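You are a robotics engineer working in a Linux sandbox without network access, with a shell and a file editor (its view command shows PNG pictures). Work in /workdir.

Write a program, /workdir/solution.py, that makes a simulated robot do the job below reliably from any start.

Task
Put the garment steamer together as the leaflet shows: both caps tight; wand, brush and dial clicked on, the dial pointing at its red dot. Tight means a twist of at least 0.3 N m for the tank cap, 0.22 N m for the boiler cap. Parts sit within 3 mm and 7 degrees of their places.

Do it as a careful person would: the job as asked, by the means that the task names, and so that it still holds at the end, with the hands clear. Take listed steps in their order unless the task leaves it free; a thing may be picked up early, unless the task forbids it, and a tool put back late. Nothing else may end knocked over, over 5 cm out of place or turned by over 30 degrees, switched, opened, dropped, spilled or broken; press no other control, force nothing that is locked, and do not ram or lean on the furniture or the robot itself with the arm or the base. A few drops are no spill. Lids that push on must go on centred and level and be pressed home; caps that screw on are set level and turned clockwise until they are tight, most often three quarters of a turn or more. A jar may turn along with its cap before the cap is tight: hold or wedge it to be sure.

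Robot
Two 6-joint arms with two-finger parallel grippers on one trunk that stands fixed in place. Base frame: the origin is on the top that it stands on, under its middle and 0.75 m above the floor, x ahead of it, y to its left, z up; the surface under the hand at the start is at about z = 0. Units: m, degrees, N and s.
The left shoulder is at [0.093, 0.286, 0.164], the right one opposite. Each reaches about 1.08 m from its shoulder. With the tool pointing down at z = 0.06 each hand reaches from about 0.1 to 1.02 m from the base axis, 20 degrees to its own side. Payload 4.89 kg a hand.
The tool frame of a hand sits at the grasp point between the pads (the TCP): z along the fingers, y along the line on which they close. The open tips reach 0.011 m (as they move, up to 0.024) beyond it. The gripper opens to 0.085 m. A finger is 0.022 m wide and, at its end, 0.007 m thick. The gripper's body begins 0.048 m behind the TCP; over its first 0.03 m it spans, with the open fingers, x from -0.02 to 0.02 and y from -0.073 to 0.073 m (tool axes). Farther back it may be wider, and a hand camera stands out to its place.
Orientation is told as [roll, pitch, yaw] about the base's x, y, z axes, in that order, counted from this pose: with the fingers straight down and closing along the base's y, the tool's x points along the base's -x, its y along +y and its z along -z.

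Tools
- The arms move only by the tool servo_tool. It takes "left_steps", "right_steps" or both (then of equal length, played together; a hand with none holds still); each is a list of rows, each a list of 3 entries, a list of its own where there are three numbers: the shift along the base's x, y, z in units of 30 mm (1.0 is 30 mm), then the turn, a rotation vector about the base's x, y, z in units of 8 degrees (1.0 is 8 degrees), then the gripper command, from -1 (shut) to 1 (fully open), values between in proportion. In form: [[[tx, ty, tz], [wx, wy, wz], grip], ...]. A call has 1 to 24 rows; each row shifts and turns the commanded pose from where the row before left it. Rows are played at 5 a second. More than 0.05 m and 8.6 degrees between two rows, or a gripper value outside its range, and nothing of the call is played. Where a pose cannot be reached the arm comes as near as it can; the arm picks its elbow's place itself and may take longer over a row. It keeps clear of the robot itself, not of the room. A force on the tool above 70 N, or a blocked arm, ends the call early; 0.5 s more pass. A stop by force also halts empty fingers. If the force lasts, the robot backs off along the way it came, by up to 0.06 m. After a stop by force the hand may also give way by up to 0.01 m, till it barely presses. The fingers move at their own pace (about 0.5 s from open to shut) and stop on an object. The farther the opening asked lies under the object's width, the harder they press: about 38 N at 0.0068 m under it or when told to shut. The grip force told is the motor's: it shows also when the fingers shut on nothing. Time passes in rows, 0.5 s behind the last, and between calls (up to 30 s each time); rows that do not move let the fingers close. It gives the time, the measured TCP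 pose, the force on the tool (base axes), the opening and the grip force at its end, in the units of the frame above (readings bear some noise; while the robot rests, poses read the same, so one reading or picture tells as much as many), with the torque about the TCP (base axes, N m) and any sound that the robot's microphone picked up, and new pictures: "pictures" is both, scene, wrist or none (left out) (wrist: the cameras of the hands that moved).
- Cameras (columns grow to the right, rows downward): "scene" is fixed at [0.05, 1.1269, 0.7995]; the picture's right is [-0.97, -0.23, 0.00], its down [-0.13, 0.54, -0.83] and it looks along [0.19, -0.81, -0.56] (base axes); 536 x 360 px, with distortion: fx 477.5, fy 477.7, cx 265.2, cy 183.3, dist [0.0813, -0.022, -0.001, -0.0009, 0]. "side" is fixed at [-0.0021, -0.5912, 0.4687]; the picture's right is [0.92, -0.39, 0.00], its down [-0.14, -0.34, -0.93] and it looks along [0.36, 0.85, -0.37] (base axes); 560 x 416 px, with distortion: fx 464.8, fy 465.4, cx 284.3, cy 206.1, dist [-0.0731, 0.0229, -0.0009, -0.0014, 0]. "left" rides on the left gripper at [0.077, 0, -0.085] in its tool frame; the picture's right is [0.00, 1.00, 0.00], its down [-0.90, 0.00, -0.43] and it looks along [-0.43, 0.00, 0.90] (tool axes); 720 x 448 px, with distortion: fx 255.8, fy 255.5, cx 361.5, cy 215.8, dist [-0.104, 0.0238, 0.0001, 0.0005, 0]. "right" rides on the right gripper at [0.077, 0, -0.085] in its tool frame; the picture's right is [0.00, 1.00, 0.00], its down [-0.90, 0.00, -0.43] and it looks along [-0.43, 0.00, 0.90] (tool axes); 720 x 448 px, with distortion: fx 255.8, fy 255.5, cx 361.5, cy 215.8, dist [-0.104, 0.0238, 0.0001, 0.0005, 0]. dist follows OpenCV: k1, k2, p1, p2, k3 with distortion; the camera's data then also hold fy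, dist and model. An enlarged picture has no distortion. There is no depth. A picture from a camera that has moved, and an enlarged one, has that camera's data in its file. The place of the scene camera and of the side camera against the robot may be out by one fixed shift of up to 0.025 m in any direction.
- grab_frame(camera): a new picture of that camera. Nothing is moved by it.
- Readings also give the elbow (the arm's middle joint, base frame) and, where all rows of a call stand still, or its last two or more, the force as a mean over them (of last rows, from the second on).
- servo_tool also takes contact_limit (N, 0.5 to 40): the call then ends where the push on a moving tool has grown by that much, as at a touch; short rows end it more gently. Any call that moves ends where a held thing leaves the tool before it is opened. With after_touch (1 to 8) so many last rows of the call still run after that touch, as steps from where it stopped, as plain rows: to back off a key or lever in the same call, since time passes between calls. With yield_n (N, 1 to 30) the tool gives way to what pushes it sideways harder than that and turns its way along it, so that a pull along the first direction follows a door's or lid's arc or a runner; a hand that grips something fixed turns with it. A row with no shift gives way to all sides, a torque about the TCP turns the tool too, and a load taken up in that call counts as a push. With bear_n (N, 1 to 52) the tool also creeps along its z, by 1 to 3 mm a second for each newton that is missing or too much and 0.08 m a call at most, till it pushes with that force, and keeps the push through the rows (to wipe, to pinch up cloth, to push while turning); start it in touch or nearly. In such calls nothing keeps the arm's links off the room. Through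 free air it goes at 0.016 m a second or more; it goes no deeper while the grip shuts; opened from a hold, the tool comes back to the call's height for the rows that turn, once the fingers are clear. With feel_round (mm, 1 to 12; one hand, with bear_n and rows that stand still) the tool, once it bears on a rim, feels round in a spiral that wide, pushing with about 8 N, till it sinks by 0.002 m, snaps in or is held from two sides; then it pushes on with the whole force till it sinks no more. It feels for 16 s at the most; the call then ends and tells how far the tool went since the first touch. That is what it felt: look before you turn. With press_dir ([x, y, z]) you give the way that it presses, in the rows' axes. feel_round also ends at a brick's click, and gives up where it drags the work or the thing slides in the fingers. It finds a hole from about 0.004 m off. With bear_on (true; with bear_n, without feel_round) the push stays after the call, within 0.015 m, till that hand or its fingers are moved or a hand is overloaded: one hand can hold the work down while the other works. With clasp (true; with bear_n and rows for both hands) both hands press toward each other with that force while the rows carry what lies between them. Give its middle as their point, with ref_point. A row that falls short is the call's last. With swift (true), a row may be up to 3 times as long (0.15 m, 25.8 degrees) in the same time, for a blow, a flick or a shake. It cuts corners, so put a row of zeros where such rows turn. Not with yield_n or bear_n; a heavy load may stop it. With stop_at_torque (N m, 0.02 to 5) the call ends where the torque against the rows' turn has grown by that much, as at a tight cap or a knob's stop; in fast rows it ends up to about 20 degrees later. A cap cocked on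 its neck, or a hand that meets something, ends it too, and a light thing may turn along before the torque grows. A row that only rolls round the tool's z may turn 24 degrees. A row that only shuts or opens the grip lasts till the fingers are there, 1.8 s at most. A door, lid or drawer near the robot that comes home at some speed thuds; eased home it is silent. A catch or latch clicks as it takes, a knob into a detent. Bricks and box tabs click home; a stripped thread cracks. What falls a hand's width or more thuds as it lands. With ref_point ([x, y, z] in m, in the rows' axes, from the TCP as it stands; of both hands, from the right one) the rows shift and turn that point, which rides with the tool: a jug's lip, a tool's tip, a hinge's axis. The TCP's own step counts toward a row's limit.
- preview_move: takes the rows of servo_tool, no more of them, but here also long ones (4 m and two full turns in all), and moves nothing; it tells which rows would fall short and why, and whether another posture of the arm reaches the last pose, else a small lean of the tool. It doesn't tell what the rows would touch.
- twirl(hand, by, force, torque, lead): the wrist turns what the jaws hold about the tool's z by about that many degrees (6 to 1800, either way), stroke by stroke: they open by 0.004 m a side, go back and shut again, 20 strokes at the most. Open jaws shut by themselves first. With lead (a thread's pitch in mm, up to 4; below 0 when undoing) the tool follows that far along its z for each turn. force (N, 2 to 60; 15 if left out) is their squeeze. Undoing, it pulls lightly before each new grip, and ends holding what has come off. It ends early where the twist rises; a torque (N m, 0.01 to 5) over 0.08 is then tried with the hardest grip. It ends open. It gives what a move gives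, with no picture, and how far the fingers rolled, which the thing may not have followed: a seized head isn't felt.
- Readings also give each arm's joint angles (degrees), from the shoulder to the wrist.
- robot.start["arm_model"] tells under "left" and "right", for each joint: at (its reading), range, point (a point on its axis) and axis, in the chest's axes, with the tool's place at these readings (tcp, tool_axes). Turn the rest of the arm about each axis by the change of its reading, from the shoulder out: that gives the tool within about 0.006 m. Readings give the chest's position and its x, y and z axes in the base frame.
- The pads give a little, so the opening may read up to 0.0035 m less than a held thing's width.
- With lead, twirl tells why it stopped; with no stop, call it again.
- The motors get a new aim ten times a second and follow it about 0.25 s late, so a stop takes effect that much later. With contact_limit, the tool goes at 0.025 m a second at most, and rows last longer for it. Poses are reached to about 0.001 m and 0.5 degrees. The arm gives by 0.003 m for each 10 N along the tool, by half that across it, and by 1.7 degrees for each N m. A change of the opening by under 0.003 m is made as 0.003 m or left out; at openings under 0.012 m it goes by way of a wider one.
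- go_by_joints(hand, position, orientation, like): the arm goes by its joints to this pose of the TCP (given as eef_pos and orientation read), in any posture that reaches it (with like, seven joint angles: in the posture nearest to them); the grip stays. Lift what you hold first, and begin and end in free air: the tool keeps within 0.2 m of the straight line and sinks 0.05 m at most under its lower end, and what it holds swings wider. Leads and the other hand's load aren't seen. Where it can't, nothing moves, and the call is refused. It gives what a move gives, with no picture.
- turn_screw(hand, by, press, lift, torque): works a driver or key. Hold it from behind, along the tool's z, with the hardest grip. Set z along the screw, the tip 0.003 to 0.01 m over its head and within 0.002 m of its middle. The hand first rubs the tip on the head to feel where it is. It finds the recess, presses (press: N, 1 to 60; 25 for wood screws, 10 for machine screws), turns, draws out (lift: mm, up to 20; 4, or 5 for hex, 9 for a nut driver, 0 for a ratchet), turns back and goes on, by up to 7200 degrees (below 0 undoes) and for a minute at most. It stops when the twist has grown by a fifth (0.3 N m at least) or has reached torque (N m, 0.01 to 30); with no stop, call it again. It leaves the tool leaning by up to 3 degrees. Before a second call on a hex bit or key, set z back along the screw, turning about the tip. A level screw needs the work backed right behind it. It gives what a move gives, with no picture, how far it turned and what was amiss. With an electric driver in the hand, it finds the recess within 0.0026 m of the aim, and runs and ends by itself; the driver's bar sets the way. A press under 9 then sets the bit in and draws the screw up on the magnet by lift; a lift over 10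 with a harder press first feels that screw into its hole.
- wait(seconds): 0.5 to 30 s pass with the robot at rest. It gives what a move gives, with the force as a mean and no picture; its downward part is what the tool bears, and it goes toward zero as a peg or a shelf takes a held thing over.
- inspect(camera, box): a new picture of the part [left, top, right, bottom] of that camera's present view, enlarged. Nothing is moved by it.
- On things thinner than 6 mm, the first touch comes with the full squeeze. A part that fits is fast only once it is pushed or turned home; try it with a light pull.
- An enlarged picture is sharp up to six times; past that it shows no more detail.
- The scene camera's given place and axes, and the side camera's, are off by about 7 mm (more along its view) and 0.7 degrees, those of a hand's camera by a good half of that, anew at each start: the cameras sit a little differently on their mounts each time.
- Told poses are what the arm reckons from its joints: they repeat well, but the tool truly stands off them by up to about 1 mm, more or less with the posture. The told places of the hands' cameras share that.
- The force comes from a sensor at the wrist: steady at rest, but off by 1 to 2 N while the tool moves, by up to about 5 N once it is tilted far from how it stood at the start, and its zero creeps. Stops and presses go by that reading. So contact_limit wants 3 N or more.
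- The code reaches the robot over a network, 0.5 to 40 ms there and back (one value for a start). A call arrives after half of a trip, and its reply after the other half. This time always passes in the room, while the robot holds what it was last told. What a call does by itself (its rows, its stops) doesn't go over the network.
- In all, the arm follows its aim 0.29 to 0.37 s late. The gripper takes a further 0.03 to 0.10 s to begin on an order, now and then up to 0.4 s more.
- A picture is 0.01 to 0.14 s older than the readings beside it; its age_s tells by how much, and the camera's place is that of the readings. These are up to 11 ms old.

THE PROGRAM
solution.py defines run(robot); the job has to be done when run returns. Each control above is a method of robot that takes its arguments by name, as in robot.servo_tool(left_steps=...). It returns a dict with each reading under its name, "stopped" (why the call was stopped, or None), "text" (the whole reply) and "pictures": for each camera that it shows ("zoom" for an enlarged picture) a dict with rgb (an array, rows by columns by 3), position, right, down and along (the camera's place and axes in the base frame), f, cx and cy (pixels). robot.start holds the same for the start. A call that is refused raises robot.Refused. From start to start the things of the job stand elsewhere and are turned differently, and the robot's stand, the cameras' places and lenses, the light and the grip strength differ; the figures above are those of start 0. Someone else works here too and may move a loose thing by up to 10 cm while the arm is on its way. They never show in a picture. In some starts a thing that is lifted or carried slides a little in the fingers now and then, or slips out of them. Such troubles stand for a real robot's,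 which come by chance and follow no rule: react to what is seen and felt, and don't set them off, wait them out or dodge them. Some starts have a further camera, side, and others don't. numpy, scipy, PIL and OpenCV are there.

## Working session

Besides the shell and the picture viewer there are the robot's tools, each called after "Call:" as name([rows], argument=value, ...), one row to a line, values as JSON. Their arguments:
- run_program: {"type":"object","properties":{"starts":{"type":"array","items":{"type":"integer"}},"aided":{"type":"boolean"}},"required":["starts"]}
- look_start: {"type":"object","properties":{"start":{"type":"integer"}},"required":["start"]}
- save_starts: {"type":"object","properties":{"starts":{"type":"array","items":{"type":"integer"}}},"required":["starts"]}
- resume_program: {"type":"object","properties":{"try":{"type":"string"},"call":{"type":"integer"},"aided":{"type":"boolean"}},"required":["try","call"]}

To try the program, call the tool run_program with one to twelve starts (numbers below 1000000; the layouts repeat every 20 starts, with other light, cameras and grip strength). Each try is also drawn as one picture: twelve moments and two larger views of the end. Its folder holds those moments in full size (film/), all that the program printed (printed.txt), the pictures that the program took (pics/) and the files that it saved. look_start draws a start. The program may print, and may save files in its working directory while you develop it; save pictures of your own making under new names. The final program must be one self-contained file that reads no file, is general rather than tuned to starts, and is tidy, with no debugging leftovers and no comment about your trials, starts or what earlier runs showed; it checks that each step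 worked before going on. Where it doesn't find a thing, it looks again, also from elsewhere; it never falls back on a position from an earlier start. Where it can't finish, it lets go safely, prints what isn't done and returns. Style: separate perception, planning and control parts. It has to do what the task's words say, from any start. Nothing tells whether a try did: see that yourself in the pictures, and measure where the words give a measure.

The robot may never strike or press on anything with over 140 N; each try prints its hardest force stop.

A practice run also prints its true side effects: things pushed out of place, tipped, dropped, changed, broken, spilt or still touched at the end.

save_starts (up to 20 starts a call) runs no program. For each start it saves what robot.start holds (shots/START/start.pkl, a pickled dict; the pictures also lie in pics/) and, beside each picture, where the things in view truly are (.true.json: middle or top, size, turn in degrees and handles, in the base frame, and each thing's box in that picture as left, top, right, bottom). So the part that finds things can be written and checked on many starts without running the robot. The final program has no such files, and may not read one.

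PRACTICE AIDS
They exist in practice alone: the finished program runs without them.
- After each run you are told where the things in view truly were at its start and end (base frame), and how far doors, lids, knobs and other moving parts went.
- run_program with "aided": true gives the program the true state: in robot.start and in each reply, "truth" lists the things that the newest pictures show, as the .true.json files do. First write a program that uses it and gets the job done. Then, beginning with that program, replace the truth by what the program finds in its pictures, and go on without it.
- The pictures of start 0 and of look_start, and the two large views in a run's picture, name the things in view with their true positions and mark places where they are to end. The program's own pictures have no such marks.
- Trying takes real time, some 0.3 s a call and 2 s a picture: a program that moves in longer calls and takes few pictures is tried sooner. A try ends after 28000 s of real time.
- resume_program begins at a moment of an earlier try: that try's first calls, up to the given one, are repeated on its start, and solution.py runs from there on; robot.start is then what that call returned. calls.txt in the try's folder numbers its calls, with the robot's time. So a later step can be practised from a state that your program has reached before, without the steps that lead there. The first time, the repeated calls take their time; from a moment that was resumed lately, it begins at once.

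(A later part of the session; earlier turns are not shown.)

Call:
run_program(starts=[21,27,31,38], aided=true)

```text
start 21: the program ran to its end; ended at 457 s after 260 calls; force stops 0; side effects: none; picture: runs/018_start21/film.png
truly, at the start (base frame, m): steamer base middle [0.322, 0.104, 0.036], turned 71.0 degrees; limescale trap middle [0.245, 0.328, 0.032], turned -90.0 degrees; seal ring middle [0.221, -0.084, 0.008], turned -92.0 degrees; water tank middle [0.415, 0.3, 0.045], turned -90.0 degrees; filter cartridge middle [0.33, 0.326, 0.039], turned -90.0 degrees; boiler cap middle [0.293, -0.086, 0.022], turned -92.0 degrees; steam dial middle [0.211, 0.282, 0.012], turned -140.0 degrees; tank cap middle [0.285, 0.28, 0.02], turned -90.0 degrees; steam wand middle [0.429, -0.09, 0.072], turned -92.0 degrees; fabric brush middle [0.361, -0.088, 0.013], turned -92.0 degrees; front flap middle [0.575, 0.523, 0.379], turned to 0.0 degrees (shut 0.0, open 90.0); front flap middle [0.57, 0.533, 0.295], turned to 0.0 degrees (shut 0.0, open 90.0); front flap middle [0.569, 0.506, 0.462], turned to 0.0 degrees (shut 0.0, open 90.0); front flap middle [0.572, 0.537, 0.211], turned to 0.0 degrees (shut 0.0, open 90.0); steamer leaflet middle [0.69, 0.108, 0.3], turned -90.0 degrees; front flap middle [0.569, 0.498, 0.546], turned to 0.0 degrees (shut 0.0, open 90.0)
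truly, at the end (base frame, m): steamer base middle [0.321, 0.103, 0.036], turned 71.0 degrees; limescale trap middle [0.306, 0.123, 0.06], turned -100.0 degrees; seal ring middle [0.305, 0.123, 0.054], turned -172.0 degrees; water tank middle [0.301, 0.047, 0.091], turned 72.0 degrees; filter cartridge middle [0.3, 0.047, 0.112], turned -96.0 degrees; boiler cap middle [0.305, 0.124, 0.075], turned 113.0 degrees; steam dial middle [0.364, 0.136, 0.059], turned 70.0 degrees; tank cap middle [0.301, 0.047, 0.137], turned 35.0 degrees; steam wand middle [0.431, -0.141, 0.048], turned -91.0 degrees; fabric brush middle [0.361, -0.088, 0.013], turned -92.0 degrees; front flap middle [0.569, 0.506, 0.462], turned to 0.0 degrees (shut 0.0, open 90.0); front flap middle [0.575, 0.523, 0.379], turned to 0.0 degrees (shut 0.0, open 90.0); front flap middle [0.579, 0.165, 0.127], turned to 0.0 degrees (shut 0.0, open 90.0); front flap middle [0.57, 0.533, 0.295], turned to 0.0 degrees (shut 0.0, open 90.0); front flap middle [0.569, 0.498, 0.546], turned to 0.0 degrees (shut 0.0, open 90.0); steamer leaflet middle [0.69, 0.108, 0.3], turned -90.0 degrees
truly, parts that move: front flap turns from 0 (shut) to 90 (open) degrees: 0 at the start, 0 to 0 on the way, 0 at the end; front flap turns from 0 (shut) to 90 (open) degrees: 0 at the start, 0 to 0 on the way, 0 at the end; front flap turns from 0 (shut) to 90 (open) degrees: 0 at the start, 0 to 0 on the way, 0 at the end; front flap turns from 0 (shut) to 90 (open) degrees: 0 at the start, 0 to 0 on the way, 0 at the end; front flap turns from 0 (shut) to 90 (open) degrees: 0 at the start, 0 to 0 on the way, 0 at the end; front flap turns from 0 (shut) to 90 (open) degrees: 0 at the start, 0 to 0 on the way, 0 at the end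; front flap turns from 0 (shut) to 90 (open) degrees: 0 at the start, 0 to 0 on the way, 0 at the end; mailer box lid turns from 0 (shut) to 112 (open) degrees: -0 at the start, -0 to -0 on the way, -0 at the end
400s #218 wand: the arm fell short of its aim
418s #231 wand: it has moved
452s #258 wand: the wand is nowhere to be seen
456s #259 Stopped: gave up on the wand
457s #260 Not done: wand, brush

start 27: the program ran to its end; ended at 364 s after 210 calls; force stops 1, the hardest at 70 N; side effects: steamer tank cap is still touched; picture: runs/018_start27/film.png
truly, at the start (base frame, m): steamer base middle [0.223, 0.058, 0.036], turned -177.0 degrees; limescale trap middle [0.245, 0.278, 0.032], turned -90.0 degrees; seal ring middle [0.223, -0.127, 0.008], turned -91.0 degrees; water tank middle [0.415, 0.25, 0.045], turned -90.0 degrees; filter cartridge middle [0.33, 0.276, 0.039], turned -90.0 degrees; boiler cap middle [0.295, -0.127, 0.022], turned -91.0 degrees; steam dial middle [0.211, 0.232, 0.012], turned -140.0 degrees; tank cap middle [0.285, 0.23, 0.02], turned -90.0 degrees; steam wand middle [0.431, -0.129, 0.072], turned -91.0 degrees; fabric brush middle [0.363, -0.128, 0.013], turned -91.0 degrees; front flap middle [0.57, 0.483, 0.295], turned to 0.0 degrees (shut 0.0, open 90.0); front flap middle [0.575, 0.473, 0.379], turned to 0.0 degrees (shut 0.0, open 90.0); front flap middle [0.572, 0.487, 0.211], turned to 0.0 degrees (shut 0.0, open 90.0); front flap middle [0.569, 0.456, 0.462], turned to 0.0 degrees (shut 0.0, open 90.0); steamer leaflet middle [0.69, 0.058, 0.3], turned -90.0 degrees; dust flap middle [0.73, -0.053, 0.132], turned to 0.0 degrees (shut 0.0, open 60.0)
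truly, at the end (base frame, m): steamer base middle [0.224, 0.055, 0.036], turned -180.0 degrees; limescale trap middle [0.21, 0.033, 0.06], turned -100.0 degrees; seal ring middle [0.21, 0.032, 0.054], turned -80.0 degrees; water tank middle [0.287, 0.226, 0.048], turned -33.0 degrees; filter cartridge middle [0.287, 0.229, 0.069], turned 46.0 degrees; boiler cap middle [0.21, 0.032, 0.075], turned -81.0 degrees; steam dial middle [0.178, 0.084, 0.059], turned -179.0 degrees; tank cap middle [0.287, 0.231, 0.149], turned -90.0 degrees; steam wand middle [0.431, -0.129, 0.072], turned -91.0 degrees; fabric brush middle [0.363, -0.128, 0.013], turned -91.0 degrees; tank tray middle [0.325, 0.25, 0.012], turned -90.0 degrees; bagged navy top middle [0.317, 0.477, 0.032], turned -88.0 degrees; bagged checked shirt middle [0.372, 0.491, 0.013], turned -89.0 degrees; front flap middle [0.579, 0.115, 0.127], turned to 0.0 degrees (shut 0.0, open 90.0); front flap middle [0.573, 0.116, 0.043], turned to 0.0 degrees (shut 0.0, open 90.0); front flap middle [0.572, 0.487, 0.211], turned to 0.0 degrees (shut 0.0, open 90.0)
truly, parts that move: front flap turns from 0 (shut) to 90 (open) degrees: 0 at the start, 0 to 0 on the way, 0 at the end; front flap turns from 0 (shut) to 90 (open) degrees: 0 at the start, 0 to 0 on the way, 0 at the end; front flap turns from 0 (shut) to 90 (open) degrees: 0 at the start, 0 to 0 on the way, 0 at the end; front flap turns from 0 (shut) to 90 (open) degrees: 0 at the start, 0 to 0 on the way, 0 at the end; dust flap turns from 0 (shut) to 60 (open) degrees: 0 at the start, 0 to 0 on the way, 0 at the end; front flap turns from 0 (shut) to 90 (open) degrees: 0 at the start, 0 to 0 on the way, 0 at the end; front flap turns from 0 (shut)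 to 90 (open) degrees: 0 at the start, 0 to 0 on the way, 0 at the end; front flap turns from 0 (shut) to 90 (open) degrees: 0 at the start, 0 to 0 on the way, 0 at the end
353s #205 tank cap: the water tank is not where it was
363s #209 Stopped: stopped in row 6 (right hand): the force on the tool passed its limit at 70 N (the readings are from after the stop); the commanded pose is now the measured one
364s #210 Not done: tank cap, wand, brush

start 31: the program ran to its end; ended at 441 s after 239 calls; force stops 0; side effects: steamer wand is still touched; picture: runs/018_start31/film.png
truly, at the start (base frame, m): steamer base middle [0.206, 0.009, 0.036], turned 173.0 degrees; limescale trap middle [0.245, 0.228, 0.032], turned -90.0 degrees; seal ring middle [0.224, -0.187, 0.008], turned -90.0 degrees; water tank middle [0.415, 0.2, 0.045], turned -90.0 degrees; filter cartridge middle [0.33, 0.226, 0.039], turned -90.0 degrees; boiler cap middle [0.296, -0.188, 0.022], turned -90.0 degrees; steam dial middle [0.211, 0.182, 0.012], turned -140.0 degrees; tank cap middle [0.285, 0.18, 0.02], turned -90.0 degrees; steam wand middle [0.432, -0.188, 0.072], turned -90.0 degrees; fabric brush middle [0.364, -0.188, 0.013], turned -90.0 degrees; front flap middle [0.57, 0.433, 0.295], turned to 0.0 degrees (shut 0.0, open 90.0); front flap middle [0.575, 0.423, 0.379], turned to 0.0 degrees (shut 0.0, open 90.0); front flap middle [0.569, 0.406, 0.462], turned to 0.0 degrees (shut 0.0, open 90.0); front flap middle [0.572, 0.437, 0.211], turned to 0.0 degrees (shut 0.0, open 90.0); dust flap middle [0.73, -0.103, 0.132], turned to 0.0 degrees (shut 0.0, open 60.0); steamer leaflet middle [0.69, 0.008, 0.3], turned -90.0 degrees
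truly, at the end (base frame, m): steamer base middle [0.413, -0.158, 0.082], turned -91.0 degrees; limescale trap middle [0.435, -0.164, 0.108], turned 5.0 degrees; seal ring middle [0.435, -0.166, 0.103], turned 28.0 degrees; water tank middle [0.413, -0.084, 0.118], turned -91.0 degrees; filter cartridge middle [0.413, -0.077, 0.137], turned 9.0 degrees; boiler cap middle [0.435, -0.161, 0.124], turned 11.0 degrees; steam dial middle [0.382, -0.195, 0.116], turned -91.0 degrees; tank cap middle [0.413, -0.071, 0.161], turned -136.0 degrees; steam wand middle [0.433, -0.206, 0.181], turned -91.0 degrees; fabric brush middle [0.363, -0.187, 0.013], turned -90.0 degrees; wand tray middle [0.332, -0.188, 0.011], turned -90.0 degrees; front flap middle [0.579, 0.065, 0.127], turned to 0.0 degrees (shut 0.0, open 90.0); ribbon middle [0.66, -0.175, 0.001], its own corners [[0.726, -0.146, 0.001], [0.725, -0.198, 0.001], [0.72, -0.215, 0.001], [0.728, -0.164, 0.001]], 100% lying open; steamer leaflet middle [0.69, 0.008, 0.3], turned -90.0 degrees; dust flap middle [0.73, -0.103, 0.132], turned to 0.0 degrees (shut 0.0, open 60.0); bagged orange sweatshirt middle [0.536, -0.43, 0.025], turned -93.0 degrees
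truly, parts that move: front flap turns from 0 (shut) to 90 (open) degrees: 0 at the start, 0 to 0 on the way, 0 at the end; front flap turns from 0 (shut) to 90 (open) degrees: 0 at the start, 0 to 0 on the way, 0 at the end; front flap turns from 0 (shut) to 90 (open) degrees: 0 at the start, 0 to 0 on the way, 0 at the end; front flap turns from 0 (shut) to 90 (open) degrees: 0 at the start, 0 to 0 on the way, 0 at the end; dust flap turns from 0 (shut) to 60 (open) degrees: 0 at the start, 0 to 0 on the way, 0 at the end; front flap turns from 0 (shut) to 90 (open) degrees: 0 at the start, 0 to 0 on the way, 0 at the end; front flap turns from 0 (shut) to 90 (open) degrees: 0 at the start, 0 to 0 on the way, 0 at the end; front flap turns from 0 (shut) to 90 (open) degrees: 0 at the start, 0 to 0 on the way, 0 at the end
431s #235 wand: the base is not where it was
439s #238 Stopped: the arm fell short of its aim
441s #239 Not done: wand, brush

start 38: the program ran to its end; ended at 154 s after 118 calls; force stops 0; side effects: none; picture: runs/018_start38/film.png
truly, at the start (base frame, m): steamer base middle [0.311, 0.165, 0.036], turned -172.0 degrees; limescale trap middle [0.245, 0.328, 0.032], turned -90.0 degrees; seal ring middle [0.279, -0.052, 0.009], turned -30.0 degrees; water tank middle [0.415, 0.3, 0.045], turned -90.0 degrees; filter cartridge middle [0.33, 0.326, 0.039], turned -90.0 degrees; boiler cap middle [0.288, -0.12, 0.022], turned 0.0 degrees; steam dial middle [0.211, 0.282, 0.012], turned -140.0 degrees; tank cap middle [0.285, 0.28, 0.02], turned -90.0 degrees; steam wand middle [0.425, -0.1, 0.072], turned -90.0 degrees; fabric brush middle [0.357, -0.1, 0.013], turned -90.0 degrees; front flap middle [0.57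, 0.533, 0.295], turned to 0.0 degrees (shut 0.0, open 90.0); front flap middle [0.575, 0.523, 0.379], turned to 0.0 degrees (shut 0.0, open 90.0); front flap middle [0.572, 0.537, 0.211], turned to 0.0 degrees (shut 0.0, open 90.0); front flap middle [0.569, 0.506, 0.462], turned to 0.0 degrees (shut 0.0, open 90.0); front flap middle [0.578, 0.54, 0.127], turned to 0.0 degrees (shut 0.0, open 90.0); mailer box lid middle [0.718, 0.533, 0.334], turned to -0.0 degrees (shut 0.0, open 112.0)
truly, at the end (base frame, m): steamer base middle [0.311, 0.165, 0.036], turned -172.0 degrees; limescale trap middle [0.301, 0.141, 0.06], turned -103.0 degrees; seal ring middle [0.349, 0.105, 0.061], turned -12.0 degrees; water tank middle [0.415, 0.3, 0.045], turned -90.0 degrees; filter cartridge middle [0.33, 0.326, 0.039], turned -90.0 degrees; boiler cap middle [0.412, -0.024, 0.018], turned 37.0 degrees; steam dial middle [0.211, 0.282, 0.012], turned -140.0 degrees; tank cap middle [0.285, 0.28, 0.02], turned -90.0 degrees; steam wand middle [0.507, 0.065, 0.085], turned -75.0 degrees; fabric brush middle [0.438, 0.082, 0.036], turned -76.0 degrees; wand tray middle [0.404, 0.077, 0.036], turned -75.0 degrees; front flap middle [0.58, 0.165, 0.127], turned to 0.0 degrees (shut 0.0, open 90.0); front flap middle [0.573, 0.166, 0.043], turned to 0.0 degrees (shut 0.0, open 90.0); tank tray middle [0.325, 0.3, 0.012], turned -90.0 degrees; steamer leaflet middle [0.69, 0.108, 0.3], turned -90.0 degrees; mailer box lid middle [0.728, 0.164, 0.166], turned to -0.0 degrees (shut 0.0, open 112.0)
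truly, parts that move: front flap turns from 0 (shut) to 90 (open) degrees: 0 at the start, 0 to 0 on the way, 0 at the end; front flap turns from 0 (shut) to 90 (open) degrees: 0 at the start, 0 to 0 on the way, 0 at the end; front flap turns from 0 (shut) to 90 (open) degrees: 0 at the start, 0 to 0 on the way, 0 at the end; front flap turns from 0 (shut) to 90 (open) degrees: 0 at the start, 0 to 0 on the way, 0 at the end; front flap turns from 0 (shut) to 90 (open) degrees: 0 at the start, 0 to 0 on the way, 0 at the end; mailer box lid turns from 0 (shut) to 112 (open) degrees: -0 at the start, -0 to -0 on the way, -0 at the end; front flap turns from 0 (shut) to 90 (open) degrees: 0 at the start, 0 to 0 on the way, 0 at the end; front flap turns from 0 (shut) to 90 (open) degrees: 0 at the start, 0 to 0 on the way, 0 at the end
86s #61 seal ring: stopped in row 4 (right hand): the held thing left the tool; the commanded pose is now the measured one
117s #87 seal ring: stopped in row 1 (right hand): the held thing left the tool; the commanded pose is now the measured one
151s #115 seal ring: it is not seen in the fingers
153s #117 Stopped: gave up on the seal ring
154s #118 Not done: seal ring, boiler cap, dial, water tank, filter, tank cap, wand, brush
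```

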